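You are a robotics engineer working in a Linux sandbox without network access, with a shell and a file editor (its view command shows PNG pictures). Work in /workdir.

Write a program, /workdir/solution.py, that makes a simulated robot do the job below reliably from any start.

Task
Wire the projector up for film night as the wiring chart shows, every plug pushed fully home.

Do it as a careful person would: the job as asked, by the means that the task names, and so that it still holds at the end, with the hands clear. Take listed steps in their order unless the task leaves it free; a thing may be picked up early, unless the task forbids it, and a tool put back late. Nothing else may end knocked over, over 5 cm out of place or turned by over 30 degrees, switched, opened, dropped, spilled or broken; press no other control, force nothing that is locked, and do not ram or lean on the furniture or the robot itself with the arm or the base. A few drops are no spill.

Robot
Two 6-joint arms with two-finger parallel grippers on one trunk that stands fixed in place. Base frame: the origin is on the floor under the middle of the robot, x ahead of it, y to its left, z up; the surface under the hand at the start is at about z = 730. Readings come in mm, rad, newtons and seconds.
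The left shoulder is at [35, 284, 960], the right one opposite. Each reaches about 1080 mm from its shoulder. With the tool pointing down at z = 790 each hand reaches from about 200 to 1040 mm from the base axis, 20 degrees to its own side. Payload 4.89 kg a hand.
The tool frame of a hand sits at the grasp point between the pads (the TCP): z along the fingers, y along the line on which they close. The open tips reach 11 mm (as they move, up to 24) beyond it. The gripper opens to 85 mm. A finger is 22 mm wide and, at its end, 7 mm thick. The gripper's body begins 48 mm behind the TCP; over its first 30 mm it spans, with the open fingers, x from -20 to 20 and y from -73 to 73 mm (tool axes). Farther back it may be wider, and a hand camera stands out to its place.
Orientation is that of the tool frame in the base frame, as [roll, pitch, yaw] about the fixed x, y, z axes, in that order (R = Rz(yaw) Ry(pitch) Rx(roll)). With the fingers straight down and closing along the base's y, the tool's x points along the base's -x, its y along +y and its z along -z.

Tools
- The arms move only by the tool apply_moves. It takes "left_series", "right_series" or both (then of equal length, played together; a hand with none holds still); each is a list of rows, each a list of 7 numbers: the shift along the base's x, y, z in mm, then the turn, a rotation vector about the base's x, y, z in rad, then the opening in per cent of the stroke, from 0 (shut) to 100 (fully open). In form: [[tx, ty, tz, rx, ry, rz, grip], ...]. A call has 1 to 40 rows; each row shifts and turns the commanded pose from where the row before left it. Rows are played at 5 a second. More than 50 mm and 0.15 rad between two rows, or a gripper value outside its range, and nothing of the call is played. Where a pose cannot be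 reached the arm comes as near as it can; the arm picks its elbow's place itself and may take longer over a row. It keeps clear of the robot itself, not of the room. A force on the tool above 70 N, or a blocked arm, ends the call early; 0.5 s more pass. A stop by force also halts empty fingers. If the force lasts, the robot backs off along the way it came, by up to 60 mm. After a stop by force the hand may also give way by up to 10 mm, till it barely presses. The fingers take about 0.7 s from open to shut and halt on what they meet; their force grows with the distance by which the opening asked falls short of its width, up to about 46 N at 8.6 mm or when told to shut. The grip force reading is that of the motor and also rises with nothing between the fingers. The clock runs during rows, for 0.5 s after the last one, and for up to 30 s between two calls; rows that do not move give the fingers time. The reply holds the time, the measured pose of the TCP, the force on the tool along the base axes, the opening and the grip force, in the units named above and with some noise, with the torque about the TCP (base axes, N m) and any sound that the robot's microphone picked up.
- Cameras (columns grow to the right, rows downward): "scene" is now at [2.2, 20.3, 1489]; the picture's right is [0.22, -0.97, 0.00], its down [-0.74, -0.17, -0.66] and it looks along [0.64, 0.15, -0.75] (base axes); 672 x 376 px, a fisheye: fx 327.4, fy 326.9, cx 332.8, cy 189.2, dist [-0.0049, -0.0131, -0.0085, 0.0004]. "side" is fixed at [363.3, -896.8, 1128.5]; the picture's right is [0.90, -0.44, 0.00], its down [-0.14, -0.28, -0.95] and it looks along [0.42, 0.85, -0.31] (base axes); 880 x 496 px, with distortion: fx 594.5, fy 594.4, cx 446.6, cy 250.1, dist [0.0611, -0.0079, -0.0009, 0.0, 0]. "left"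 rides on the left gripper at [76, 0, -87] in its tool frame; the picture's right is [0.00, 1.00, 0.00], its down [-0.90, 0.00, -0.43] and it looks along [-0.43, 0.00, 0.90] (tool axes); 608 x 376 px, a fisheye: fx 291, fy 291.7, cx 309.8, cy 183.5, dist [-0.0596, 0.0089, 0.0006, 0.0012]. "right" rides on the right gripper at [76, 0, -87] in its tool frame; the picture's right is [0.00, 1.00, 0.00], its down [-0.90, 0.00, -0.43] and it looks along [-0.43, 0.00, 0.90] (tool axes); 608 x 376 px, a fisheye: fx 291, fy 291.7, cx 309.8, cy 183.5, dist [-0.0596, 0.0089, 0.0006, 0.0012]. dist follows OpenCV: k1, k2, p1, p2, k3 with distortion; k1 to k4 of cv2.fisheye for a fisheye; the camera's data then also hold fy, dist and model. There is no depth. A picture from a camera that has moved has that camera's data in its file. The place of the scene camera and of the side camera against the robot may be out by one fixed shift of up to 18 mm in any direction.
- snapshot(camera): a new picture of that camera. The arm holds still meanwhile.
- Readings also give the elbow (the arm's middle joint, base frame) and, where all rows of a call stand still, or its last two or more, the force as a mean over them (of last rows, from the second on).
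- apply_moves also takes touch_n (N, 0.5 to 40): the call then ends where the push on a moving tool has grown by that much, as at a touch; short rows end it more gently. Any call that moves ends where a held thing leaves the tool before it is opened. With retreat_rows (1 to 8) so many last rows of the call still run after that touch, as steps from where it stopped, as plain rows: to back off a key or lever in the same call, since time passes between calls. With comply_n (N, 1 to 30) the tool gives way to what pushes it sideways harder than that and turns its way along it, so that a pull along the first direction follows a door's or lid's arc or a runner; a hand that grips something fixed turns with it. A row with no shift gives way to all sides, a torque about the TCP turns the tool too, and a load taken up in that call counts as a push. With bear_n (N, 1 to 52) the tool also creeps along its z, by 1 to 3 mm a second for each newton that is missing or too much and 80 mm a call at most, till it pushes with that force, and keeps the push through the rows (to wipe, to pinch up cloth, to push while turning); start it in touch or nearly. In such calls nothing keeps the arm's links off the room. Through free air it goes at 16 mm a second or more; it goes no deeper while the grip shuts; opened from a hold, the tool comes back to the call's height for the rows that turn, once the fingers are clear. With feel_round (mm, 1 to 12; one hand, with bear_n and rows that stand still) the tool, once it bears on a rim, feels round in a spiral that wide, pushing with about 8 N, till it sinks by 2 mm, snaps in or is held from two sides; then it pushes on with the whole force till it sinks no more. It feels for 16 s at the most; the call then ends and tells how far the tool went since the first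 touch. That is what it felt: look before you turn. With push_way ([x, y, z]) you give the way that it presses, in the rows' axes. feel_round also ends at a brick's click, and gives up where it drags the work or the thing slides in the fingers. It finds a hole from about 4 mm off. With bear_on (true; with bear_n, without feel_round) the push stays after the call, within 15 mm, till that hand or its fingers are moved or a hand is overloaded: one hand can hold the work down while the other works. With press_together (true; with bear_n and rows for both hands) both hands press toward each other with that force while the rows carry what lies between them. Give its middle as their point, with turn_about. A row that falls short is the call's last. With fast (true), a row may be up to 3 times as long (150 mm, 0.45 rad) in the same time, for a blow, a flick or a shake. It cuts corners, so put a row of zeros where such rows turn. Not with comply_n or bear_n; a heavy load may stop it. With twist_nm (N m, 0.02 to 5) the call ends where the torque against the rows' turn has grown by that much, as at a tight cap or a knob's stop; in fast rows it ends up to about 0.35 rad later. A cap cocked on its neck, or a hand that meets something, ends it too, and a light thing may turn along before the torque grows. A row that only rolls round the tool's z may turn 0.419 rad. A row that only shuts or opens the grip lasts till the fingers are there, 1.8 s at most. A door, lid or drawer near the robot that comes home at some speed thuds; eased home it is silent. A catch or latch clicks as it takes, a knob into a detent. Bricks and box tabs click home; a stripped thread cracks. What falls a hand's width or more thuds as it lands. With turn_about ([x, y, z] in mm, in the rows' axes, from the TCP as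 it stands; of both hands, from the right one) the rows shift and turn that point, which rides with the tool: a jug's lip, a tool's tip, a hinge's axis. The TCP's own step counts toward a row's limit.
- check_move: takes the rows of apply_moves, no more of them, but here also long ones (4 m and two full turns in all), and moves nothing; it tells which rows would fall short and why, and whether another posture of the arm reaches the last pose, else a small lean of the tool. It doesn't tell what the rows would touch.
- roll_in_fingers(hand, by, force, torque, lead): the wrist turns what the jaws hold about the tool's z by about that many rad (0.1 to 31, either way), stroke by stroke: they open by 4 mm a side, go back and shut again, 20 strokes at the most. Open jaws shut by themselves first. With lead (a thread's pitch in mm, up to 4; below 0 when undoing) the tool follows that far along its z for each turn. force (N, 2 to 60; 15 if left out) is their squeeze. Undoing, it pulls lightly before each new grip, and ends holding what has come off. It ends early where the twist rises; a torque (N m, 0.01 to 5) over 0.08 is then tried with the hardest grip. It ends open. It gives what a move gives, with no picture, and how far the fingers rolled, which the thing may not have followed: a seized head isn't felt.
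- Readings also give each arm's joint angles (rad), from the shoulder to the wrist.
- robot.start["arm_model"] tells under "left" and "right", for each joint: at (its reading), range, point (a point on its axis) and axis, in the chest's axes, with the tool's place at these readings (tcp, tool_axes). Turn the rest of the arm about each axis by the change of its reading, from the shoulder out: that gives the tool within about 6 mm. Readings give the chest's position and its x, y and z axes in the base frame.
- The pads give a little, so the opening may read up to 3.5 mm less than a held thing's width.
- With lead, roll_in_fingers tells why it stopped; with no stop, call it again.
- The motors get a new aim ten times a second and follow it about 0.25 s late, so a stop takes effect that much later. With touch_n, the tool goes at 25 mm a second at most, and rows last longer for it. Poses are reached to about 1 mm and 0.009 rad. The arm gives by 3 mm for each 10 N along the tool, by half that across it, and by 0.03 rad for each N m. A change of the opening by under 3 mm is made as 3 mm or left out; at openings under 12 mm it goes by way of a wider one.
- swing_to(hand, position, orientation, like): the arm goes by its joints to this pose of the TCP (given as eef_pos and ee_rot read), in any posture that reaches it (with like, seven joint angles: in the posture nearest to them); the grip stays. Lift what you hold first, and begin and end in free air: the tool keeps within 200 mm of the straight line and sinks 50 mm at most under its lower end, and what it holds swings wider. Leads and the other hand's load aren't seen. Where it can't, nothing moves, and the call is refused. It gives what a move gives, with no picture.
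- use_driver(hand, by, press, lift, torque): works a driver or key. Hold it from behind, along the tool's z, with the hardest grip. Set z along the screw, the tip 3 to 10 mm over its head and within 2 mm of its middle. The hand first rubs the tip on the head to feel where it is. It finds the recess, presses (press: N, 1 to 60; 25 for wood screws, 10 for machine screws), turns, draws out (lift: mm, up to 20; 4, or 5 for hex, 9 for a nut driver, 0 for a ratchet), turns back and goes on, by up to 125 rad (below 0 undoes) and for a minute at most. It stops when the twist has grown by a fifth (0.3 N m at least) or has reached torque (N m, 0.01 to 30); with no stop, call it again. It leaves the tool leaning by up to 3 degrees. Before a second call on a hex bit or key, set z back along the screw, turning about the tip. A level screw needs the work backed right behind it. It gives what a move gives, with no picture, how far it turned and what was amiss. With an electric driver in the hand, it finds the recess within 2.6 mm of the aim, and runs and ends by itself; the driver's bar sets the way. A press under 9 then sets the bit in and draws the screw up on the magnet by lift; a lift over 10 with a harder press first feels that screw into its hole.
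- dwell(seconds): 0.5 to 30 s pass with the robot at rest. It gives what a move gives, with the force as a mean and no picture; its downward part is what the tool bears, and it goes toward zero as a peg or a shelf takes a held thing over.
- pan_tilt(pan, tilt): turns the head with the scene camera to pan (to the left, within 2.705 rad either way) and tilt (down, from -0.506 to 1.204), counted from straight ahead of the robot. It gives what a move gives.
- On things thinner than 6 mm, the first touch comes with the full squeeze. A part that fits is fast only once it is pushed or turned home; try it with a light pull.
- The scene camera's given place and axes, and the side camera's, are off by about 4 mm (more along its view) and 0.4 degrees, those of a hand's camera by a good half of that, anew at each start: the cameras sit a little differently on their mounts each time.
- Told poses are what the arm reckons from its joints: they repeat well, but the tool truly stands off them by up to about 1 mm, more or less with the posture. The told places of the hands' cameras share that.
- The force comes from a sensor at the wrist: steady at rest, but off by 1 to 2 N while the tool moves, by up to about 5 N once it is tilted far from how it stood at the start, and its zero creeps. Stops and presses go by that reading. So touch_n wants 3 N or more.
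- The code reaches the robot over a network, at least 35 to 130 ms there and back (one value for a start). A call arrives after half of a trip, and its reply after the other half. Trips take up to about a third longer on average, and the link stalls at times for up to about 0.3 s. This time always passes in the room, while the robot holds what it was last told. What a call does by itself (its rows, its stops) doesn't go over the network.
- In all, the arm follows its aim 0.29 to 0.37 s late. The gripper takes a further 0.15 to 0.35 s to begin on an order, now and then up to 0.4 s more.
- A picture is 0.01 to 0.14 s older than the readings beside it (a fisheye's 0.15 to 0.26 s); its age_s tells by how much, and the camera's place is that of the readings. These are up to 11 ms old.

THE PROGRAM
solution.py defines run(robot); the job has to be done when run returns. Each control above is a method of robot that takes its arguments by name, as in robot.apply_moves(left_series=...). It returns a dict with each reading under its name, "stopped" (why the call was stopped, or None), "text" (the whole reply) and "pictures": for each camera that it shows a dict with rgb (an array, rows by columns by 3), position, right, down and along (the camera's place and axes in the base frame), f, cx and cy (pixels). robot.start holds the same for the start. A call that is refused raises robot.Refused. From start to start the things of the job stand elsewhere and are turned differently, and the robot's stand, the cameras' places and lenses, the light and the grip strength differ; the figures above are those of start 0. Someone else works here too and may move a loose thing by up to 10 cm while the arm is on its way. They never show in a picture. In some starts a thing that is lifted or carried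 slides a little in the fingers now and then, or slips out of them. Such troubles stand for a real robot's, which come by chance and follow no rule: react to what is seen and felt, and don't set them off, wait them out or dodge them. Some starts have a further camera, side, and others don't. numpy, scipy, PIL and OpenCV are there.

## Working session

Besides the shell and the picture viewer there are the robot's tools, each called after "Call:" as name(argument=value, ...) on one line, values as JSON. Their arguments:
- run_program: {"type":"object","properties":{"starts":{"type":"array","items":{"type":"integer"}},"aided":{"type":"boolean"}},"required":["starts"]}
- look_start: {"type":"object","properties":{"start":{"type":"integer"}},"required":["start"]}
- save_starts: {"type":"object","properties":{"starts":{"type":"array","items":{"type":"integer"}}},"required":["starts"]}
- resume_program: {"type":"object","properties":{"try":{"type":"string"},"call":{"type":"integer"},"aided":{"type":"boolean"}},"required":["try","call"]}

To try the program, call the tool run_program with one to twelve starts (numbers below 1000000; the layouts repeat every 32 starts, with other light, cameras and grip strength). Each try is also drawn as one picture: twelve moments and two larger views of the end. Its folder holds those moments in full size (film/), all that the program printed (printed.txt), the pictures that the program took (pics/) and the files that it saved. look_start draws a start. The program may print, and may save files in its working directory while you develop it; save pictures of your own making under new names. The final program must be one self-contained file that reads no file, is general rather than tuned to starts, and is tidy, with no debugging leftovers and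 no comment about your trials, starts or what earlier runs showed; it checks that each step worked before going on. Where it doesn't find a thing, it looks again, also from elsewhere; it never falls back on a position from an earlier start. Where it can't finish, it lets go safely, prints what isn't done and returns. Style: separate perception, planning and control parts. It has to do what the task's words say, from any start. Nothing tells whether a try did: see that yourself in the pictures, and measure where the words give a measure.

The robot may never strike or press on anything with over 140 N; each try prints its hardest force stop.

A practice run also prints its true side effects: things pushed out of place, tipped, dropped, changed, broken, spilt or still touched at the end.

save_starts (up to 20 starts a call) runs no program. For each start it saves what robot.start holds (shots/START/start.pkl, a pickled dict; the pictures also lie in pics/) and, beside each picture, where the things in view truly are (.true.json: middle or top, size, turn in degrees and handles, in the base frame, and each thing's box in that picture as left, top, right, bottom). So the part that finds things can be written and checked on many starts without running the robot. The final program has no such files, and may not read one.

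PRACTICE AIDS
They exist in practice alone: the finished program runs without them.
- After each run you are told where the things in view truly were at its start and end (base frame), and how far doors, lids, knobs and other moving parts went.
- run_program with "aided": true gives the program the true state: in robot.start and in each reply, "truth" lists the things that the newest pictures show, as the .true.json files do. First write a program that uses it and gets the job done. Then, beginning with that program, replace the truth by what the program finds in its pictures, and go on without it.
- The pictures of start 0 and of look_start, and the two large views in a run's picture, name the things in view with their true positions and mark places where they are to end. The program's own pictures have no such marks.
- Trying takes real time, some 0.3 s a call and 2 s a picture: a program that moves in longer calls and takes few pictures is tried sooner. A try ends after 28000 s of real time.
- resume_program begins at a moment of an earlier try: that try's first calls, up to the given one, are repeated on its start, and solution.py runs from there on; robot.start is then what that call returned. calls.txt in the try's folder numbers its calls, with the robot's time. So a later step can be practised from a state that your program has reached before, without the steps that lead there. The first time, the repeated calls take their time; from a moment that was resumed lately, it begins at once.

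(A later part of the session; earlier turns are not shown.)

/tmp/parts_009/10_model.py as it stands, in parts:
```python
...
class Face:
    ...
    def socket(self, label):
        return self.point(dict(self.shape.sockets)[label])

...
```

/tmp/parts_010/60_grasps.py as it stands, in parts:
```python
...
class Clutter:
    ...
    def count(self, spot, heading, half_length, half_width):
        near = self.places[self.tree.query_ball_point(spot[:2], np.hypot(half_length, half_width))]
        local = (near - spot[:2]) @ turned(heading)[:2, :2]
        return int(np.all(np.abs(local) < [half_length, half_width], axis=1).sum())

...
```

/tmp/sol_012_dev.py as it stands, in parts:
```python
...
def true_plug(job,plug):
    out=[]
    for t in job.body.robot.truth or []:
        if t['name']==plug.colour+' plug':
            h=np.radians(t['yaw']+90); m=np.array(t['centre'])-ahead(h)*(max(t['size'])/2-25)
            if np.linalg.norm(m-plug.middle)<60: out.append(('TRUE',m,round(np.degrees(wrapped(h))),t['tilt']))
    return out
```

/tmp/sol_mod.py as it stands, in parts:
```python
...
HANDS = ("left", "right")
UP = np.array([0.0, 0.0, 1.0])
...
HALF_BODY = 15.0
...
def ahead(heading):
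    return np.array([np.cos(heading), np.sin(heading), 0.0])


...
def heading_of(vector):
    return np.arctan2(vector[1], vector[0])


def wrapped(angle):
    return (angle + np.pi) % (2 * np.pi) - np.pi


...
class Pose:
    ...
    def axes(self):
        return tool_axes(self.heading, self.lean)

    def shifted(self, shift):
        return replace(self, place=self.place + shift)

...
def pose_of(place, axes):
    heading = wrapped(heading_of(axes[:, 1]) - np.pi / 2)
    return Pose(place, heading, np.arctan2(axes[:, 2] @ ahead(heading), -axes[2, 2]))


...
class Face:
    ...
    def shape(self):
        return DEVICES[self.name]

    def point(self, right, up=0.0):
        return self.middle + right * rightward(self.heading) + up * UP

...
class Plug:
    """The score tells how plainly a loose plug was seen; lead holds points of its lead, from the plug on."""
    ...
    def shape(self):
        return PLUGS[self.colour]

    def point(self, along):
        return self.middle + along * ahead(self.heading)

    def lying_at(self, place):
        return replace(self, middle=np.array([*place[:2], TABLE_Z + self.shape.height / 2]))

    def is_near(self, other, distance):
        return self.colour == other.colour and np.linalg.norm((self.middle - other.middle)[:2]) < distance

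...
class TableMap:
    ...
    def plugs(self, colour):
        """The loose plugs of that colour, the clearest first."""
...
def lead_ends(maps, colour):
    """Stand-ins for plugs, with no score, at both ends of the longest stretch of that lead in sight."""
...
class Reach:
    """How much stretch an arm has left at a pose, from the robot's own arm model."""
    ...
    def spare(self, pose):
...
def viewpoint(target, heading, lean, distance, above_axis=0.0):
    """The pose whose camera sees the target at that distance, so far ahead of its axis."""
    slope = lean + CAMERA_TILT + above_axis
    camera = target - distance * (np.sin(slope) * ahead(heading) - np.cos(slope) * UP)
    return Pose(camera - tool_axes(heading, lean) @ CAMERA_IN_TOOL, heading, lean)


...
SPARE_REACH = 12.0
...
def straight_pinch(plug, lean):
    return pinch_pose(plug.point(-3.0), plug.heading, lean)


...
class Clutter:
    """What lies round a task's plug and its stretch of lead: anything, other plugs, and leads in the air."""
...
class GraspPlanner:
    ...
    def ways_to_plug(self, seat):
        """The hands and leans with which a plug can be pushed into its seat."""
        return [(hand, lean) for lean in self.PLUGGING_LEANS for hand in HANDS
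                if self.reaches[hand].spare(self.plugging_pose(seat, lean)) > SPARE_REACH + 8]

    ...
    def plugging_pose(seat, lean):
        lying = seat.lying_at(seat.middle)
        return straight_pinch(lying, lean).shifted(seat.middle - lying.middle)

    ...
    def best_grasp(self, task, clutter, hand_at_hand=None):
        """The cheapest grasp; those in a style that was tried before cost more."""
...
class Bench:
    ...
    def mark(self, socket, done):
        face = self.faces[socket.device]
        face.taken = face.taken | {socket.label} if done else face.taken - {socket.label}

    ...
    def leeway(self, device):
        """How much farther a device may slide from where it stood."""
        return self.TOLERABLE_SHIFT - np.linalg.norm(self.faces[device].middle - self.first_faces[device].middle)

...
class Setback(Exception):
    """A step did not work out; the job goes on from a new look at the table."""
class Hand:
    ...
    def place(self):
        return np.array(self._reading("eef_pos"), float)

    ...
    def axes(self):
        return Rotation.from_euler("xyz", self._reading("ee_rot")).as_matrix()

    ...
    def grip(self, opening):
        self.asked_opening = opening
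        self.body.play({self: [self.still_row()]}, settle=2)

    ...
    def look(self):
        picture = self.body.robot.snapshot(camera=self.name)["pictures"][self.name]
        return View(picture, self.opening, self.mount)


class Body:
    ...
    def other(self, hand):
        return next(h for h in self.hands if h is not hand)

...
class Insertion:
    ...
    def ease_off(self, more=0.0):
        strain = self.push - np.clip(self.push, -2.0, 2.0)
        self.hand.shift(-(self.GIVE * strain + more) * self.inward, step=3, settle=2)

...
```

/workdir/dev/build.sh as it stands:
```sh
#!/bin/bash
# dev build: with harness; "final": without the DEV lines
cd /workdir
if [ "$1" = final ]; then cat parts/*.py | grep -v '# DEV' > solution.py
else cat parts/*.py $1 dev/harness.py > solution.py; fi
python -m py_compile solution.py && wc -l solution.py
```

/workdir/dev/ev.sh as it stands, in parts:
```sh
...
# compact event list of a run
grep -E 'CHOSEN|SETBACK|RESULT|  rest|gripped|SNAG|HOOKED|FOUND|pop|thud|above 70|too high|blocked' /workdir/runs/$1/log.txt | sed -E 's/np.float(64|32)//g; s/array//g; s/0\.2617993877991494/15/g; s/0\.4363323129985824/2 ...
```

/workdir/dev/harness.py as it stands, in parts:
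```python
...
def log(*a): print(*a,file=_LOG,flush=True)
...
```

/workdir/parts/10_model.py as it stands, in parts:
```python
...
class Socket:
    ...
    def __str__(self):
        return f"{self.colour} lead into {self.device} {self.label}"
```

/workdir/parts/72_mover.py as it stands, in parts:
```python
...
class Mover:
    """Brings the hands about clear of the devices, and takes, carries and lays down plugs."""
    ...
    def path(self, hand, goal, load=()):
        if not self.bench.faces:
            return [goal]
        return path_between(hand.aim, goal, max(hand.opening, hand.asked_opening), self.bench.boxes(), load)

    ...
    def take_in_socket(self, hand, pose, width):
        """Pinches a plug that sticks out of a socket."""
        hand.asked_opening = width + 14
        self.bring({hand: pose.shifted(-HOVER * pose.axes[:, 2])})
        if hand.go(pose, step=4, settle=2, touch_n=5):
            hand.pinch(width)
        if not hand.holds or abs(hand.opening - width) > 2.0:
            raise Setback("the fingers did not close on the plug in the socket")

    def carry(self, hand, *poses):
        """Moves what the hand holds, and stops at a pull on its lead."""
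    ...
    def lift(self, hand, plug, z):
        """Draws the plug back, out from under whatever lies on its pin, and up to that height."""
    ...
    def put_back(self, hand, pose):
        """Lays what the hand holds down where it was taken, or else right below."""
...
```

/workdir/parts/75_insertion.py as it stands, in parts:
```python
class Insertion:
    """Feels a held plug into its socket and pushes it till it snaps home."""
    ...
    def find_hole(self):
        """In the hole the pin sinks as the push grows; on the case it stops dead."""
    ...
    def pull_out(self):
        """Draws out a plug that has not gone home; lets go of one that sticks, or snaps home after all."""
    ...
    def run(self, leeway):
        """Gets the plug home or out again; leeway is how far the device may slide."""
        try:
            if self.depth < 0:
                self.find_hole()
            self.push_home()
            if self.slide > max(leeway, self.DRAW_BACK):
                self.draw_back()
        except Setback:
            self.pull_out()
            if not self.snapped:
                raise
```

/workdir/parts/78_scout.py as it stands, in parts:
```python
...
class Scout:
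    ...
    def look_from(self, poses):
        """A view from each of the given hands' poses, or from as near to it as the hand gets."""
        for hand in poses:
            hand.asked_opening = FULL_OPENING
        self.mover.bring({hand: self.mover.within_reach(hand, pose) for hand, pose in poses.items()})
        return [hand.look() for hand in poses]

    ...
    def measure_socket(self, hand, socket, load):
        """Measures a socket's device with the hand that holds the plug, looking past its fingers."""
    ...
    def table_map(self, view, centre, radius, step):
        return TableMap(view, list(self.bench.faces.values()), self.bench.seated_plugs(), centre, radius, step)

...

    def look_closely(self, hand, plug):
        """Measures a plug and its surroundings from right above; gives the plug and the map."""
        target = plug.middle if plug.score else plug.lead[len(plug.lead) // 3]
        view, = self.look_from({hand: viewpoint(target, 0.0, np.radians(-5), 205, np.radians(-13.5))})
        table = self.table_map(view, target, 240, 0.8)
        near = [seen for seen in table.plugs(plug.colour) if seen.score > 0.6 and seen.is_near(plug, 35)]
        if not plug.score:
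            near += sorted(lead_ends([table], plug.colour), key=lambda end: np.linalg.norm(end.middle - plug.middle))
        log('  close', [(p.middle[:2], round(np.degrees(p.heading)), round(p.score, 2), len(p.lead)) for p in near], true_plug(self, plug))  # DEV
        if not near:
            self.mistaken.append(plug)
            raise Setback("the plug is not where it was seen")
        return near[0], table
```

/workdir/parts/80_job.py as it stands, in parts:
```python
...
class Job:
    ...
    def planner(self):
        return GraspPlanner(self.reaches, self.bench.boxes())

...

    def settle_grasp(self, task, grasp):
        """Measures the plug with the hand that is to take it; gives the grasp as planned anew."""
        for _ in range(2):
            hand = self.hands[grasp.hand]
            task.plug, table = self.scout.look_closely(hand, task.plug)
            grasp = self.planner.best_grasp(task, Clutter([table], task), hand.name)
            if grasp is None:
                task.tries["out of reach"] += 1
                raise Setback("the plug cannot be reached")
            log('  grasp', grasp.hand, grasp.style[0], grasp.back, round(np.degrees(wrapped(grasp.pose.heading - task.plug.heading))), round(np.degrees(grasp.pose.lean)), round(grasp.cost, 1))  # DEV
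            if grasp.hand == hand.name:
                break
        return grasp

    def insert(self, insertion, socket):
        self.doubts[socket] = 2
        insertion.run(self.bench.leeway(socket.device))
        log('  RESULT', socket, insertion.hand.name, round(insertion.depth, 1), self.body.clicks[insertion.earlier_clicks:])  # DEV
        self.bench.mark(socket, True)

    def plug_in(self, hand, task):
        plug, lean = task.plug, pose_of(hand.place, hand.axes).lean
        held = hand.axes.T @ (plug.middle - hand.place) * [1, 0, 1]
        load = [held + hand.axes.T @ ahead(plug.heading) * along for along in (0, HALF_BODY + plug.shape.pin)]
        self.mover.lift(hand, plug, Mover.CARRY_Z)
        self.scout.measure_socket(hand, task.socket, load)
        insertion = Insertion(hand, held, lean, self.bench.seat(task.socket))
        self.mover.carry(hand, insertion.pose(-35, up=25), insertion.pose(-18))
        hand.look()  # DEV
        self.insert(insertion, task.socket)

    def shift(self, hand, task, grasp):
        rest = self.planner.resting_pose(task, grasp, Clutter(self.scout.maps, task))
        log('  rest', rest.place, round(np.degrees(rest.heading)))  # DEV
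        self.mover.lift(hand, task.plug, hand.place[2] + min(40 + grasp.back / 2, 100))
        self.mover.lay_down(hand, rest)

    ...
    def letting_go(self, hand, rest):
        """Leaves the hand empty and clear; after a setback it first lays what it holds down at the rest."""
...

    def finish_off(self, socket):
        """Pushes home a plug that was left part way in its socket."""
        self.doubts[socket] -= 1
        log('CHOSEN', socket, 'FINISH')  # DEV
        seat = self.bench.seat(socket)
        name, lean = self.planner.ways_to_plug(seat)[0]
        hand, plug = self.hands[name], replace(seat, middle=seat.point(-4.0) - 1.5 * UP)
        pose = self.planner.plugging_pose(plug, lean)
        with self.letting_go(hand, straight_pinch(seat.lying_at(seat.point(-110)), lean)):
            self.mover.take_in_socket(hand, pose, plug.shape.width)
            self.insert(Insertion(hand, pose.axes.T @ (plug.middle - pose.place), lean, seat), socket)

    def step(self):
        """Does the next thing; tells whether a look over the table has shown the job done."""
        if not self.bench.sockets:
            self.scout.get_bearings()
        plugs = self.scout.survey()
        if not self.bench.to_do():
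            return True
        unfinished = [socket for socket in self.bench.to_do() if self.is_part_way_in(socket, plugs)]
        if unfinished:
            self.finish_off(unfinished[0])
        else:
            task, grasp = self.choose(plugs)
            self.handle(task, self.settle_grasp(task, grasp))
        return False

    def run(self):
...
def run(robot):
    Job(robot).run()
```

View /workdir/view/a.png

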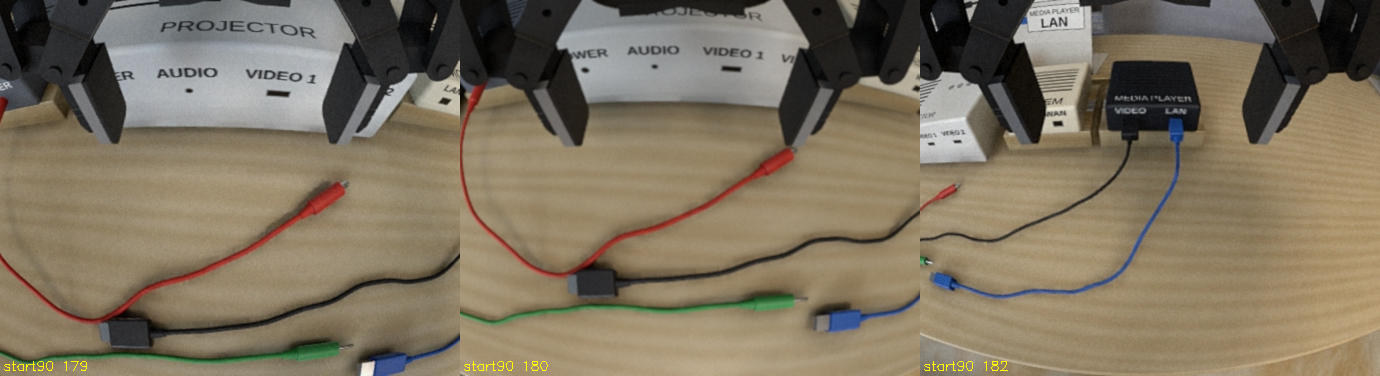

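```bash
cd /workdir && grep -E '^#(658|660) ' runs/014_start90/log.txt | cut -c1-150; cat parts/50_reach.py parts/20_cameras.py; sed -n 1,40p dev/lib.py
```

```text
#658 t1272.9 l n18 [539.6, 600.0, 1000.8] h-0.5 l0.2 F [-0.7, 0.8, 0.8] w 84.9  
#658 t1272.9 r n18 [801.4, -95.6, 845.1] h-0.0 l-5.0 F [0.7, 0.6, 0.1] w 85.2  
#660 t1278.9 l n22 [766.0, -95.1, 852.7] h-0.2 l-4.8 F [-1.9, 0.7, 0.8] w 84.9  
#660 t1278.9 r n22 [540.1, -599.4, 1000.3] h0.2 l0.0 F [0.5, 0.8, 0.4] w 85.2  

# =============================================================================
# Planning: where the hands can go
# =============================================================================

class Reach:
    """How much stretch an arm has left at a pose, from the robot's own arm model."""

    def __init__(self, start, name):
        model = start["arm_model"][name]
        points = np.array(model["point"]) + start["chest position"]
        normal, wrist_axis = np.array(model["axis"][1]), np.array(model["axis"][5])
        tcp, along = np.array(model["tcp"]) + start["chest position"], np.array(model["tool_axes"][2])

        def in_plane(link):
            return np.linalg.norm(link - (link @ normal) * normal)

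        self.pivot = points[0]
        self.length = in_plane(points[3] - points[1]) + in_plane(points[4] - points[3])
        self.wrist_link = abs((points[6] - points[5]) @ wrist_axis)
        self.tool_length = abs((tcp - points[5]) @ along)
        self.offset = (tcp - self.tool_length * along - self.pivot) @ normal

    def spare(self, pose):
        along = pose.axes[:, 2]
        wrist = pose.place - self.tool_length * along - self.pivot
        swing = heading_of(wrist) - np.arcsin(np.clip(self.offset / np.hypot(*wrist[:2]), -1, 1))
        if abs(pose.heading - swing) > 2.8:
            return -np.inf
        link = np.cross(along, -rightward(swing))
        wrist = wrist - self.wrist_link * link / np.linalg.norm(link)
        return self.length - np.hypot(wrist @ ahead(swing), wrist[2])


def viewpoint(target, heading, lean, distance, above_axis=0.0):
    """The pose whose camera sees the target at that distance, so far ahead of its axis."""
    slope = lean + CAMERA_TILT + above_axis
    camera = target - distance * (np.sin(slope) * ahead(heading) - np.cos(slope) * UP)
    return Pose(camera - tool_axes(heading, lean) @ CAMERA_IN_TOOL, heading, lean)


# =============================================================================
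# Perception: pictures
# =============================================================================

class View:
    """A picture of a hand's fisheye camera, whose mount is off by a shift and a turn."""

    def __init__(self, picture, opening, mount=np.zeros(6)):
        self.rgb = np.asarray(picture["rgb"], np.float32)
        self.grey = self.rgb.mean(axis=2)
        self.focus = np.array([picture["f"], picture["fy"]], float)
        self.centre = np.array([picture["cx"], picture["cy"]], float)
        self.lens = np.array(picture["dist"][:4], float)
        u, _, v = np.linalg.svd(np.array([picture[k] for k in ("right", "down", "along")], float))
        self.told_axes = u @ v
        self.told_place = np.array(picture["position"], float)
        self.clear = self._clear_of_gripper(opening)
        self.set_mount(mount)

    def set_mount(self, mount):
        self.place = self.told_place + mount[:3] @ self.told_axes
        self.axes = Rotation.from_rotvec(mount[3:]).as_matrix() @ self.told_axes

    def _clear_of_gripper(self, opening):
        rows, columns = np.indices(self.grey.shape)
        aside, below = np.abs(columns - self.centre[0]), rows - self.centre[1]
        inner = 1.15 * opening - 18
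        tip = 22 + 10 * (opening / FULL_OPENING) ** 2
        finger = (below > tip) & (aside > inner) & (aside < inner + 52 + 0.5 * (below - tip))
        links = (below > 78) & (aside > inner) & (aside < inner + 150 + 1.2 * (below - 78))
        return ~(finger | links | (below > 155) | (np.hypot(aside, below) > 292))

    def project(self, points):
        local = (points - self.place) @ self.axes.T
        radius = np.hypot(local[..., 0], local[..., 1]) + 1e-9
        angle = np.arctan2(radius, local[..., 2])
        bent = angle * np.polyval([*self.lens[::-1], 1.0], np.minimum(angle, 1.4) ** 2)
        return local[..., :2] * (bent / radius)[..., None] * self.focus + self.centre

    def sample(self, image, points):
        """The image's values at the points, and whether each of them is in view."""
        pixels = self.project(points).astype(np.float32)
        seen = cv2.remap(self.clear.astype(np.uint8), pixels, None, cv2.INTER_NEAREST) > 0
        return cv2.remap(image, pixels, None, cv2.INTER_LINEAR), seen


def best_match(image, template):
    """The template's best correlation, and where: from the image's middle, in pixels."""
    scores = cv2.matchTemplate(image, template, cv2.TM_CCOEFF_NORMED)
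    row, column = np.unravel_index(np.argmax(scores), scores.shape)

    def vertex(line, k):
        if not 0 < k < len(line) - 1:
            return k
        return k + 0.5 * (line[k + 1] - line[k - 1]) / (2 * line[k] - line[k + 1] - line[k - 1] + 1e-9)

    place = np.array([vertex(scores[row], column), vertex(scores[:, column], row)])
    return scores[row, column], place - (np.array(scores.shape[::-1]) - 1) / 2


@lru_cache(maxsize=None)
def lettering(text, stroke=STROKE):
    """The text's ink at 100 pixels an em."""
    ink = np.zeros((CAP_HEIGHT + 1, sum(GLYPHS[letter][0] for letter in text)), np.uint8)
    left = 0
    for letter in text:
        advance, strokes = GLYPHS[letter]
        for line in filter(None, strokes.split(";")):
            corners = np.array([corner.split(",") for corner in line.split()], int)
            corners = (corners * [1, -1] + [left, CAP_HEIGHT]).astype(np.int32)
            cv2.polylines(ink, [corners], False, 1, stroke - 1)
        left += advance
    return ink.astype(np.float32)

import glob, json, cv2, numpy as np, sys, os, pickle
src=''.join(open(f).read() for f in sorted(glob.glob('/workdir/parts/*.py')))
open('/tmp/sol_mod.py','w').write(src)
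sys.path.insert(0,'/tmp'); sys.path.insert(0,'/workdir/dev')
from sol_mod import *
from mont import mont
np.set_printoptions(suppress=True,precision=2,linewidth=170)
def load(f,opening=85,mount=np.zeros(6)):
    f=f[:-4] if f.endswith('.png') else f
    d=json.load(open(f+'.json')); d['rgb']=cv2.imread(f+'.png')[:,:,::-1]
    return View(d,opening,mount)
def view(run,k,mount=None):
    d=pickle.load(open(glob.glob(f'/workdir/runs/{run}*/v{k:03d}.pkl')[0] if not os.path.isdir(f'/workdir/runs/{run}') else f'/workdir/runs/{run}/v{k:03d}.pkl','rb'))
    pic=dict(d['pic'],rgb=cv2.imdecode(d['png'],1))
    v=View(pic,d['opening'],d['mount'] if mount is None else mount); v.d=d
    return v
def bgr(a): return np.clip(a,0,255).astype(np.uint8)[...,::-1] if a.ndim==3 else np.clip(a,0,255).astype(np.uint8)
import re
def faces_of(run):
    F={}
    for l in open(f'/workdir/runs/{run}/log.txt'):
        m=re.search(r"name='([A-Z ]+)', middle=array\(\[([^\]]*)\]\), heading=np.float64\(([^)]*)\)",l)
        if m: F[m[1]]=Face(m[1],np.array([float(x) for x in m[2].split(',')]),float(m[3]))
    return F
def true_plugs(truth):
    out=[]
    for t in truth or []:
        if t['name'].endswith(' plug'):
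            h=np.radians(t['yaw']+90); out.append(Plug(t['name'].split()[0],np.array(t['centre'])-ahead(h)*(max(t['size'])/2-25),wrapped(h)))
    return out
def draw_map(M,plugs=(),scale=1.5,shares=False):
    im=bgr(M.view.sample(M.view.rgb,M.points)[0]).copy()
    if shares:
        S=M.shares; im=bgr(255*np.dstack([S['red']+S['black'],S['green']+S['black'],S['blue']+S['black']])).copy()
    im[~M.seen]=(im[~M.seen]*0.5+np.array([60,0,60])).astype(np.uint8)
    im=cv2.resize(im,None,fx=scale,fy=scale,interpolation=cv2.INTER_LINEAR)
    px=lambda p: tuple(int(round((a+.5)*scale-.5)) for a in ((p[:2]-M.low)/M.step)[::-1])
    for p in plugs:
        cv2.arrowedLine(im,px(p.middle),px(p.point(25)),(0,255,255),1,cv2.LINE_AA,tipLength=.3)
        for q in p.lead: cv2.circle(im,px(q),1,(255,255,0),-1)
```

```bash
cd /workdir && for r in 89 93; do echo == $r; grep -E 'CHOSEN|SETBACK|RESULT|FORCED|BEHIND|PULLED|SNAG|HOOKED|rock|heard: (pop|thud)' runs/014_start$r/log.txt | sed -E 's/np.float(64|32)//g; s/ lead into//; s/\[[^]]*\]//g; s/PULLED.*/PULLED/; s/RESULT.* ([0-9.]+) *$/OK \1/; s/ +/ /g; s/ rock False/r/; s/ rock True/R/; s/BEHIND /B/' | cut -c1-50 | tr '\n' ';' | sed 's/CHOSEN/\n/g' | cut -c1-170 | head -26; done; grep -h "rock" runs/014*/log.txt | head -24 | sed -E 's/ +/ /g'
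```

```text
== 89

 red POWER SUPPLY POWER ;
 black MEDIA PLAYER VIDEO ; FORCED leave; PULLED; SETBACK forced leave;
 black MEDIA PLAYER VIDEO FINISH; OK 9.6;
 red POWER SUPPLY POWER ; FORCED pull; B5.6 ; B12.1 ; PULLED; SETBACK forced pull;
 red POWER SUPPLY POWER ;r;r;r;r;r; B5.6 ; OK 11.6;
 green LOUDSPEAKER AUDIO ; FORCED leave; PULLED; SETBACK forced leave;
 green LOUDSPEAKER AUDIO ; SETBACK the plug is not where it was seen;
 green LOUDSPEAKER AUDIO FINISH; OK 13.8;
 blue MEDIA PLAYER LAN ; FORCED pull; B5.6 ; B16.0 ; PULLED; SETBACK forced pull;
 blue MEDIA PLAYER LAN ;r;r;r;r;r; B6.0 ; OK 16.8;
 red PROJECTOR POWER ;
 blue MODEM LAN ; FORCED leave; PULLED; SETBACK forced leave;
 blue MODEM LAN ; OK 14.2;
 black PROJECTOR VIDEO 2 ; FORCED pull; B0.0 ; B0.0 ; B0.0 ; PULLED; SETBACK the plug is not in its socket;
 black PROJECTOR VIDEO 2 FINISH;r;r;r;r;r; B0.0 ; B0.0 ; B0.0 ; PULLED; SETBACK the plug is not in its socket;
 black PROJECTOR VIDEO 2 FINISH; FORCED leave; PULLED; SETBACK forced leave;
 black PROJECTOR VIDEO 2 FINISH;r;r;r;r;r; B0.0 ; B0.0 ; B0.0 ; PULLED; SETBACK the plug is not in its socket;
 black PROJECTOR VIDEO 2 FINISH; FORCED pull; B0.0 ; B0.0 ; B0.0 ; PULLED; SETBACK the plug is not in its socket;
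 black PROJECTOR VIDEO 2 FINISH;r;r;r;r;r; B0.0 ; B0.0 ; B0.0 ; PULLED; SETBACK the plug is not in its socket;
 black PROJECTOR VIDEO 2 ; SETBACK the plug is not where it was seen;
 black PROJECTOR VIDEO 2 FINISH; FORCED leave; PULLED; SETBACK forced leave;
 black PROJECTOR VIDEO 2 FINISH;r;r;r;r;r; B0.0 ; B0.0 ; B0.0 ; PULLED; SETBACK the plug is not in its socket;
 black PROJECTOR VIDEO 2 FINISH; FORCED pull; B0.0 ; B0.0 ; B0.0 ; PULLED; SETBACK the plug is not in its socket;
 black PROJECTOR VIDEO 2 FINISH;r;r;r;r;r; B0.0 ; B0.0 ; B0.0 ; PULLED; SETBACK the plug is not in its socket;
== 93

 red POWER SUPPLY POWER ;
 red POWER SUPPLY POWER ; FORCED leave; PULLED; SETBACK forced leave;
 red POWER SUPPLY POWER ; SETBACK the plug is not where it was seen;
 red POWER SUPPLY POWER ; SETBACK the plug is not where it was seen;
 red POWER SUPPLY POWER FINISH; SETBACK the fingers did not close on the plug in ;
 red POWER SUPPLY POWER FINISH; SETBACK the fingers did not close on the plug in ;
 red POWER SUPPLY POWER HIDDEN;
 red POWER SUPPLY POWER ; OK 11.3;
 blue MEDIA PLAYER LAN ; FORCED pull; B2.7 ; B16.4 ; PULLED; SETBACK forced pull;
 blue MEDIA PLAYER LAN ;r;r;r;r;r; B5.7 ; OK 13.9;
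 black MEDIA PLAYER VIDEO ;
 black MEDIA PLAYER VIDEO ; FORCED leave; PULLED; SETBACK forced leave;
 black MEDIA PLAYER VIDEO ; SETBACK the plug is not where it was seen;
 black MEDIA PLAYER VIDEO FINISH;r;r;r;r;r; B0.0 ; B0.0 ; B0.0 ; PULLED; SETBACK the plug is not in its socket;
 black MEDIA PLAYER VIDEO FINISH; FORCED pull; B0.0 ; B0.0 ; B0.0 ; PULLED; SETBACK the plug is not in its socket;
 black MEDIA PLAYER VIDEO FINISH; SETBACK the fingers did not close on the plug in ;
 black MEDIA PLAYER VIDEO ;
 black MEDIA PLAYER VIDEO ;r;r;r;r;r; B5.7 ; OK 11.3;
 green LOUDSPEAKER AUDIO ; FORCED leave; PULLED; SETBACK forced leave;
 green LOUDSPEAKER AUDIO ; SETBACK the plug is not where it was seen;
 green LOUDSPEAKER AUDIO FINISH; OK 14.7;
 blue MODEM LAN ; FORCED pull; B6.3 ; B16.0 ; PULLED; SETBACK forced pull;
 blue MODEM LAN ;r;r;r;r;r; B6.3 ; OK 18.1;
 black PROJECTOR VIDEO 2 ; FORCED leave; PULLED; SETBACK forced leave;
 black PROJECTOR VIDEO 2 FINISH; OK 8.8;
 rock [-3.5 0. ] [10.39 9.08] [0.5 1.7] False
 rock [6. 0.] [10.55 9.49] [0.2 0.7] False
 rock [-3.5 3. ] [10.75 8.94] [0.3 0.2] False
 rock [ 0. -6.] [10.92 9.74] [1.5 1.3] False
 rock [1. 3.] [11.2 8.92] [-0.9 0.5] False
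 rock [-3.5 0. ] [ 5.23 25.6 ] [0.3 5.3] False
 rock [6. 0.] [ 5.14 26.2 ] [-0.9 3.1] False
 rock [-3.5 3. ] [ 6.37 22.49] [-0.4 2.2] False
 rock [ 0. -6.] [ 7.13 21.66] [-0.1 1.3] False
 rock [1. 3.] [ 7.9 25.2] [0. 0.9] False
 rock [-3.5 0. ] [ 5.4 13.1] [0.9 2.5] False
 rock [6. 0.] [ 5.28 14.11] [1.9 3.2] False
 rock [-3.5 3. ] [ 5.13 13.16] [0.5 1.9] False
 rock [ 0. -6.] [ 5.39 14.28] [0.1 3.2] False
 rock [1. 3.] [ 5.34 15.3 ] [0.4 3. ] False
 rock [-3.5 0. ] [ 5.07 12.3 ] [-0.6 3.7] False
 rock [6. 0.] [ 4.81 13.5 ] [-0.9 3.2] False
 rock [-3.5 3. ] [ 4.9 12.75] [-1.2 2.2] False
 rock [ 0. -6.] [ 4.75 17.01] [0.7 4.1] False
 rock [1. 3.] [ 4.99 12.3 ] [0.1 2.6] False
 rock [-3.5 0. ] [ 4.85 24.24] [-3. 4.] False
 rock [6. 0.] [ 5.09 25.1 ] [-0.3 2.4] False
 rock [-3.5 3. ] [ 4.74 24.94] [0.1 4.3] False
 rock [ 0. -6.] [ 5.7 25.13] [-1.4 4. ] False
```

```bash
cd /workdir && python - <<'EOF'
def sub(path, old, new):
    s=open(path).read()
    assert s.count(old)==1, (path, old, s.count(old))
    open(path,'w').write(s.replace(old,new))
def between(path, a, b, new):
    s=open(path).read()
    i=s.index(a); j=s.index(b,i) if b else len(s)
    open(path,'w').write(s[:i]+new+s[j:])
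p='parts/80_job.py'
between(p,'    def settle_grasp','    def shift(self','''    def settle_grasp(self, task, grasp):
        """Measures the plug from close by, last with the hand that is to take it; gives the grasp as planned anew."""
        first, settled = self.hands[grasp.hand], None
        for hand in (first, self.body.other(first)):
            plug, table = self.scout.look_closely(hand, task.plug)
            if plug:
                task.plug = plug
                settled = self.planner.best_grasp(task, Clutter([table], task), hand.name)
                if settled is None or settled.hand == hand.name:
                    break
        if settled is None:
            task.tries["looks"] += 1
            self.scout.mistaken.append(task.plug)
            raise Setback("the plug is not where it was seen, or out of reach")
        log('  grasp', settled.hand, settled.style[0], settled.back, round(np.degrees(wrapped(settled.pose.heading - task.plug.heading))), round(np.degrees(settled.pose.lean)), round(settled.cost, 1))  # DEV
        return settled

    def plug_in(self, hand, task):
        plug, lean = task.plug, pose_of(hand.place, hand.axes).lean
        held = hand.axes.T @ (plug.middle - hand.place) * [1, 0, 1]
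        load = [held + hand.axes.T @ ahead(plug.heading) * along for along in (0, HALF_BODY + plug.shape.pin)]
        self.mover.lift(hand, plug, Mover.CARRY_Z)
        self.scout.measure_socket(hand, task.socket, load)
        insertion = Insertion(hand, held, lean, self.bench.seat(task.socket))
        self.mover.carry(hand, insertion.pose(-35, up=25), insertion.pose(-18))
        hand.look()  # DEV
        self.doubts[task.socket] = 2
        insertion.run(self.bench.leeway(task.socket.device))
        log('  RESULT', task.socket, hand.name, round(insertion.depth, 1), self.body.clicks[insertion.earlier_clicks:])  # DEV
        self.bench.mark(task.socket, True)

''')
between(p,'    def finish_off','    def step(self','''    def take_out(self, socket):
        """Takes a plug that hangs part way in its socket, and lays it on the table."""
        log('CHOSEN', socket, 'TAKE OUT')  # DEV
        self.doubts[socket] -= 1
        seat = self.bench.seat(socket)
        name, lean = self.planner.ways_to_plug(seat)[0]
        hand, hanging = self.hands[name], replace(seat, middle=seat.point(-4.0) - 6.0 * UP)
        pose, rest = self.planner.plugging_pose(hanging, lean), straight_pinch(seat.lying_at(seat.point(-110)), lean)
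        with self.letting_go(hand, rest):
            self.mover.take_in_socket(hand, pose, seat.shape.width)
            insertion = Insertion(hand, pose.axes.T @ (seat.point(-4.0) - pose.place), lean, seat)
            insertion.pull_out()
            self.bench.mark(socket, insertion.snapped)
            if hand.holds:
                self.mover.put_back(hand, rest)

''')
sub(p,'self.finish_off(unfinished[0])','self.take_out(unfinished[0])')
sub('parts/75_insertion.py','''            if self.depth < 0:
                self.find_hole()
''','''            self.find_hole()
''')
sub('parts/72_mover.py','''        if not hand.holds or abs(hand.opening - width) > 2.0:
''','''        log('  gripped', hand.opening)  # DEV
        if not hand.holds or hand.opening < width - 2:
''')
between('parts/78_scout.py','    def look_closely',None,'''    def close_viewpoint(self, hand, target):
        """The steepest view of the target from close by that the hand reaches."""
        reach = self.mover.reaches[hand.name]
        away = heading_of(target - reach.pivot)
        poses = [viewpoint(target, heading, np.radians(lean), 205, np.radians(-13.5))
                 for heading, lean in ((0.0, -5), (away, 0), (away, 8), (away, 16), (away, 28))]
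        return next((pose for pose in poses if reach.spare(pose.shifted(20 * UP)) > SPARE_REACH + 5), poses[-1])

    def look_closely(self, hand, plug):
        """Measures a plug and its surroundings from above; gives the plug, if it is there, and the map."""
        target = plug.middle if plug.score else plug.lead[len(plug.lead) // 3]
        view, = self.look_from({hand: self.close_viewpoint(hand, target)})
        table = self.table_map(view, target, 240, 0.8)
        near = [seen for seen in table.plugs(plug.colour) if seen.score > 0.6 and seen.is_near(plug, 35)]
        if not plug.score:
            near += sorted(lead_ends([table], plug.colour), key=lambda end: np.linalg.norm(end.middle - plug.middle))
        log('  close', [(p.middle[:2], round(np.degrees(p.heading)), round(p.score, 2), len(p.lead)) for p in near], true_plug(self, plug))  # DEV
        return next(iter(near), None), table
''')
EOF
cat > /tmp/t41.py <<'EOF'
import sys; sys.path.insert(0,'/workdir/dev')
from lib import *
st=pickle.load(open(sorted(glob.glob('/workdir/shots/*/start.pkl'))[0],'rb'))
R={n:Reach(st,n) for n in HANDS}
for x in (700,780,840,890):
  for n,ys in (('left',(300,100,0,-100,-200,-300)),('right',(-500,-300,-100,0,100,200))):
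    out=[]
    for y in ys:
        t=np.array([x,y,736.]); r=R[n]; away=heading_of(t-r.pivot)
        poses=[viewpoint(t,h,np.radians(l),205,np.radians(-13.5)) for h,l in ((0.0,-5),(away,0),(away,8),(away,16),(away,28))]
        k=next((i for i,p in enumerate(poses) if r.spare(p.shifted(20*UP))>17),None)
        g=r.spare(straight_pinch(Plug('red',t,0.),np.radians(15)))
        out.append(f"{y}:{k}(z{poses[k or 0].place[2]:.0f},g{g:.0f})")
    print(x,n,' '.join(out))
EOF
python /tmp/t41.py
```

```text
700 left 300:0(z846,g348) 100:0(z846,g275) 0:0(z846,g220) -100:0(z846,g155) -200:2(z853,g84) -300:4(z852,g7)
700 right -500:0(z846,g355) -300:0(z846,g348) -100:0(z846,g275) 0:0(z846,g220) 100:0(z846,g155) 200:2(z853,g84)
780 left 300:0(z846,g267) 100:0(z846,g203) 0:0(z846,g153) -100:2(z853,g94) -200:3(z854,g27) -300:4(z852,g-45)
780 right -500:0(z846,g274) -300:0(z846,g267) -100:0(z846,g203) 0:0(z846,g153) 100:2(z853,g94) 200:3(z854,g27)
840 left 300:0(z846,g207) 100:1(z850,g148) 0:2(z853,g101) -100:3(z854,g45) -200:4(z852,g-18) -300:None(z846,g-87)
840 right -500:0(z846,g213) -300:0(z846,g207) -100:1(z850,g147) 0:2(z853,g101) 100:3(z854,g45) 200:4(z852,g-18)
890 left 300:1(z850,g157) 100:2(z853,g101) 0:3(z854,g57) -100:4(z852,g4) -200:None(z846,g-56) -300:None(z846,g-123)
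890 right -500:1(z850,g162) -300:1(z850,g157) -100:2(z853,g101) 0:3(z854,g57) 100:4(z852,g4) 200:None(z846,g-56)
```

```bash
cd /workdir && cat > /tmp/extra.py <<'EOF'

# forced troubles
_ph=Insertion.push_home; _n=[0]
def _ph2(self):
    if not self.snapped and not getattr(self,'_seen',False):
        self._seen=True; _n[0]+=1
        if _n[0] in (1,4,7):
            log('  FORCED leave'); self.ease_off(); self.hand.grip(self.seat.shape.width+12); raise Setback('forced leave')
        if _n[0]>8:
            self.BY_FRICTION=13.0
    _ph(self)
Insertion.push_home=_ph2
EOF
dev/build.sh /tmp/extra.py
```

```text
2018 solution.py
```

Call:
run_program(starts=[88,89,90,95], aided=true)

```text
start 88: the program ran to its end; ended at 2032 s after 1005 calls; force stops 0; side effects: none; picture: runs/015_start88/film.png
truly, at the start (base frame, mm): red lead middle [796.0, 100.0, 733.0]; red plug middle [786.0, 305.0, 736.0], turned 2.0 degrees; red plug middle [802.0, -105.0, 736.0], turned -178.0 degrees; green lead middle [683.0, 87.0, 734.0]; green plug middle [734.0, 354.0, 735.0], turned -12.0 degrees; green plug middle [619.0, -176.0, 735.0], turned 165.0 degrees; black lead middle [791.0, -128.0, 733.0]; black plug middle [736.0, 110.0, 736.0], turned 13.0 degrees; black plug middle [842.0, -367.0, 736.0], turned -167.0 degrees; blue lead middle [656.0, -67.0, 733.0]; blue plug middle [623.0, 135.0, 737.0], turned 2.0 degrees; blue plug middle [689.0, -269.0, 737.0], turned -179.0 degrees
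truly, at the end (base frame, mm): red lead middle [743.0, 94.0, 761.0]; red plug middle [865.0, 155.0, 782.0], turned -91.0 degrees; red plug middle [832.0, 25.0, 781.0], turned -84.0 degrees; green lead middle [726.0, 122.0, 755.0]; green plug middle [854.0, 280.0, 782.0], turned -89.0 degrees; green plug middle [839.0, -33.0, 782.0], turned -85.0 degrees; black lead middle [748.0, -264.0, 759.0]; black plug middle [845.0, -153.0, 781.0], turned -85.0 degrees; black plug middle [864.0, -396.0, 782.0], turned 88.0 degrees; blue lead middle [767.0, -351.0, 759.0]; blue plug middle [866.0, -249.0, 782.0], turned -89.0 degrees; blue plug middle [866.0, -453.0, 782.0], turned -91.0 degrees
Done: every plug has snapped home and is seen in its socket.
28 steps

start 89: the program ran to its end; ended at 1781 s after 887 calls; force stops 0; side effects: none; picture: runs/015_start89/film.png
truly, at the start (base frame, mm): red lead middle [863.0, 173.0, 733.0]; red plug middle [847.0, 377.0, 736.0], turned 4.0 degrees; red plug middle [874.0, -32.0, 736.0], turned -176.0 degrees; green lead middle [840.0, 26.0, 733.0]; green plug middle [804.0, 295.0, 735.0], turned 7.0 degrees; green plug middle [872.0, -244.0, 735.0], turned -173.0 degrees; black lead middle [784.0, -46.0, 733.0]; black plug middle [778.0, 199.0, 736.0], turned 1.0 degrees; black plug middle [787.0, -290.0, 736.0], turned -179.0 degrees; blue lead middle [675.0, -61.0, 733.0]; blue plug middle [676.0, 145.0, 737.0], turned -1.0 degrees; blue plug middle [670.0, -268.0, 737.0], turned 179.0 degrees; loudspeaker middle [953.0, 352.0, 806.0], turned -91.0 degrees
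truly, at the end (base frame, mm): red lead middle [807.0, 139.0, 756.0]; red plug middle [914.0, 205.0, 781.0], turned 89.0 degrees; red plug middle [902.0, 71.0, 781.0], turned 95.0 degrees; green lead middle [772.0, 175.0, 754.0]; green plug middle [860.0, 355.0, 782.0], turned -91.0 degrees; green plug middle [908.0, 13.0, 782.0], turned -87.0 degrees; black lead middle [797.0, -227.0, 755.0]; black plug middle [913.0, -107.0, 783.0], turned -87.0 degrees; black plug middle [914.0, -347.0, 781.0], turned -91.0 degrees; blue lead middle [815.0, -301.0, 761.0]; blue plug middle [916.0, -199.0, 782.0], turned -89.0 degrees; blue plug middle [915.0, -403.0, 782.0], turned -91.0 degrees
Done: every plug has snapped home and is seen in its socket.
23 steps

start 90: the program ran to its end; ended at 1527 s after 790 calls; force stops 0; side effects: none; picture: runs/015_start90/film.png
truly, at the start (base frame, mm): red lead middle [761.0, 56.0, 735.0]; red plug middle [719.0, 256.0, 736.0], turned 7.0 degrees; red plug middle [791.0, -145.0, 736.0], turned 178.0 degrees; green lead middle [695.0, -119.0, 733.0]; green plug middle [686.0, 153.0, 735.0], turned 2.0 degrees; green plug middle [701.0, -391.0, 735.0], turned -178.0 degrees; black lead middle [774.0, -116.0, 733.0]; black plug middle [764.0, 126.0, 736.0], turned 13.0 degrees; black plug middle [772.0, -360.0, 736.0], turned -178.0 degrees; blue lead middle [665.0, -324.0, 733.0]; blue plug middle [640.0, -119.0, 737.0], turned 7.0 degrees; blue plug middle [687.0, -529.0, 737.0], turned -173.0 degrees
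truly, at the end (base frame, mm): red lead middle [758.0, 45.0, 761.0]; red plug middle [865.0, 105.0, 782.0], turned -91.0 degrees; red plug middle [865.0, -15.0, 782.0], turned -89.0 degrees; green lead middle [736.0, 89.0, 755.0]; green plug middle [836.0, 256.0, 782.0], turned -98.0 degrees; green plug middle [867.0, -72.0, 782.0], turned -90.0 degrees; black lead middle [755.0, -315.0, 755.0]; black plug middle [864.0, -192.0, 782.0], turned -93.0 degrees; black plug middle [864.0, -447.0, 781.0], turned -89.0 degrees; blue lead middle [767.0, -401.0, 760.0]; blue plug middle [866.0, -298.0, 782.0], turned -91.0 degrees; blue plug middle [866.0, -502.0, 782.0], turned -91.0 degrees
Done: every plug has snapped home and is seen in its socket.
17 steps

start 95: the program ran to its end; ended at 1652 s after 835 calls; force stops 0; side effects: none; picture: runs/015_start95/film.png
truly, at the start (base frame, mm): red lead middle [824.0, 102.0, 733.0]; red plug middle [819.0, 307.0, 736.0], turned 1.0 degrees; red plug middle [825.0, -103.0, 736.0], turned -179.0 degrees; green lead middle [701.0, 136.0, 733.0]; green plug middle [676.0, 407.0, 735.0], turned 5.0 degrees; green plug middle [722.0, -135.0, 735.0], turned -175.0 degrees; black lead middle [790.0, -235.0, 733.0]; black plug middle [774.0, 9.0, 736.0], turned 3.0 degrees; black plug middle [803.0, -479.0, 736.0], turned -177.0 degrees; blue lead middle [689.0, -66.0, 733.0]; blue plug middle [651.0, 137.0, 737.0], turned 10.0 degrees; blue plug middle [723.0, -270.0, 737.0], turned -170.0 degrees
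truly, at the end (base frame, mm): red lead middle [760.0, 140.0, 761.0]; red plug middle [864.0, 205.0, 782.0], turned -91.0 degrees; red plug middle [866.0, 81.0, 782.0], turned -88.0 degrees; green lead middle [734.0, 184.0, 755.0]; green plug middle [832.0, 357.0, 782.0], turned -88.0 degrees; green plug middle [867.0, 23.0, 782.0], turned -90.0 degrees; black lead middle [752.0, -230.0, 754.0]; black plug middle [864.0, -98.0, 781.0], turned -87.0 degrees; black plug middle [864.0, -347.0, 782.0], turned -90.0 degrees; blue lead middle [766.0, -303.0, 761.0]; blue plug middle [866.0, -199.0, 782.0], turned -90.0 degrees; blue plug middle [866.0, -403.0, 782.0], turned -91.0 degrees
Done: every plug has snapped home and is seen in its socket.
22 steps
```

```bash
cd /workdir; cat > dev/ev2.sh <<'EOF'
#!/bin/bash
# only the steps with something unusual
grep -E 'CHOSEN|SETBACK|RESULT|FORCED|BEHIND|PULLED|SNAG|HOOKED|rock|FOUND|heard: (pop|thud)|above 70' /workdir/runs/$1/log.txt | sed -E 's/np.float(64|32)//g; s/FOUND.*/FOUND/; s/ lead into//; s/^#.*heard: (pop|thud).*/\1/; s/^#.*above 70.*/FORCE/; s/\[[^]]*\]//g; s/PULLED.*/PULLED/; s/RESULT.* ([0-9.]+) *$/OK \1/; s/ +/ /g; s/ rock False/r/; s/ rock True/R/; s/BEHIND /B/; s/SETBACK the/!/' | cut -c1-44 | tr '\n' ';' | sed 's/CHOSEN/\n/g; s/r;r;r;r;r;/r5/g' | grep -E "${2:-!|SET|r;|r5|R;|B[0-9]|HOOK|HIDD|TAKE|FOUND;.|pop|thud|FORCE}" | cut -c1-190
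EOF
chmod +x dev/ev2.sh; for r in 88 89 90 95; do echo == $r; dev/ev2.sh 015_start$r; done
```

```text
== 88
 black MEDIA PLAYER VIDEO ; FORCED leave; PULLED; SETBACK forced leave;
 black MEDIA PLAYER VIDEO ; ! plug is not where it was seen, or out of ;
 black MEDIA PLAYER VIDEO TAKE OUT; PULLED;
 black MEDIA PLAYER VIDEO ; FORCED leave; PULLED; SETBACK forced leave;
 black MEDIA PLAYER VIDEO TAKE OUT; PULLED;
 black MEDIA PLAYER VIDEO ;thud; ! plug has slipped;
 green PROJECTOR AUDIO ; FORCED leave; PULLED; SETBACK forced leave;
 green PROJECTOR AUDIO TAKE OUT; PULLED;
 black MEDIA PLAYER VIDEO ;r5 B5.5 ; OK 9.8;
 blue MODEM LAN ;r5 B6.0 ; OK 14.7;
== 89
 black MEDIA PLAYER VIDEO ; FORCED leave; PULLED; SETBACK forced leave;
 black MEDIA PLAYER VIDEO TAKE OUT; PULLED;
 green LOUDSPEAKER AUDIO ; FORCED leave; PULLED; SETBACK forced leave;
 green LOUDSPEAKER AUDIO ; ! plug is not where it was seen, or out of ;
 green LOUDSPEAKER AUDIO ; ! plug is not where it was seen, or out of ;
 green LOUDSPEAKER AUDIO ; ! plug is not where it was seen, or out of ;
 green LOUDSPEAKER AUDIO TAKE OUT; PULLED;
 blue MODEM LAN ; FORCED leave; PULLED; SETBACK forced leave;
 blue MODEM LAN ; ! plug is not where it was seen, or out of ;
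 blue MODEM LAN TAKE OUT; PULLED;
 blue MODEM LAN ;r;R; OK 14.4;
 black PROJECTOR VIDEO 2 ;r5 B2.4 ;r5r5 B21.6 ; PULLED; ! plug does not snap home;
 black PROJECTOR VIDEO 2 ;r5 B6.0 ; OK 9.9;
== 90
 black MEDIA PLAYER VIDEO ; FORCED leave; PULLED; SETBACK forced leave;
 black MEDIA PLAYER VIDEO TAKE OUT; PULLED;
 blue MEDIA PLAYER LAN ; FORCED leave; PULLED; SETBACK forced leave;
 blue MEDIA PLAYER LAN TAKE OUT; PULLED;
 red PROJECTOR POWER ; FORCED leave; PULLED; SETBACK forced leave;
 red PROJECTOR POWER TAKE OUT; PULLED;
 blue MODEM LAN ;r5 B5.7 ; OK 13.5;
 black PROJECTOR VIDEO 2 ;r5 B6.0 ;r5r5 B21.3 ; PULLED; OK 40.4;
 green PROJECTOR AUDIO ;r; OK 11.5;
== 95
 red POWER SUPPLY POWER ; FORCED leave; PULLED; SETBACK forced leave;
 red POWER SUPPLY POWER ; ! plug is not where it was seen, or out of ;
 red POWER SUPPLY POWER TAKE OUT; PULLED;
 black MEDIA PLAYER VIDEO ; FORCED leave; PULLED; SETBACK forced leave;
 black MEDIA PLAYER VIDEO ; ! plug is not where it was seen, or out of ;
 black MEDIA PLAYER VIDEO TAKE OUT; PULLED;
 blue MODEM LAN ; FORCED leave; PULLED; SETBACK forced leave;
 blue MODEM LAN ; ! plug is not where it was seen, or out of ;
 blue MODEM LAN TAKE OUT; PULLED;
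 blue MODEM LAN ;r;R; OK 14.2;
 black PROJECTOR VIDEO 2 ;r5 B5.5 ; OK 18.2;
 red PROJECTOR POWER ;r5 B3.3 ;R; OK 29.8;
```

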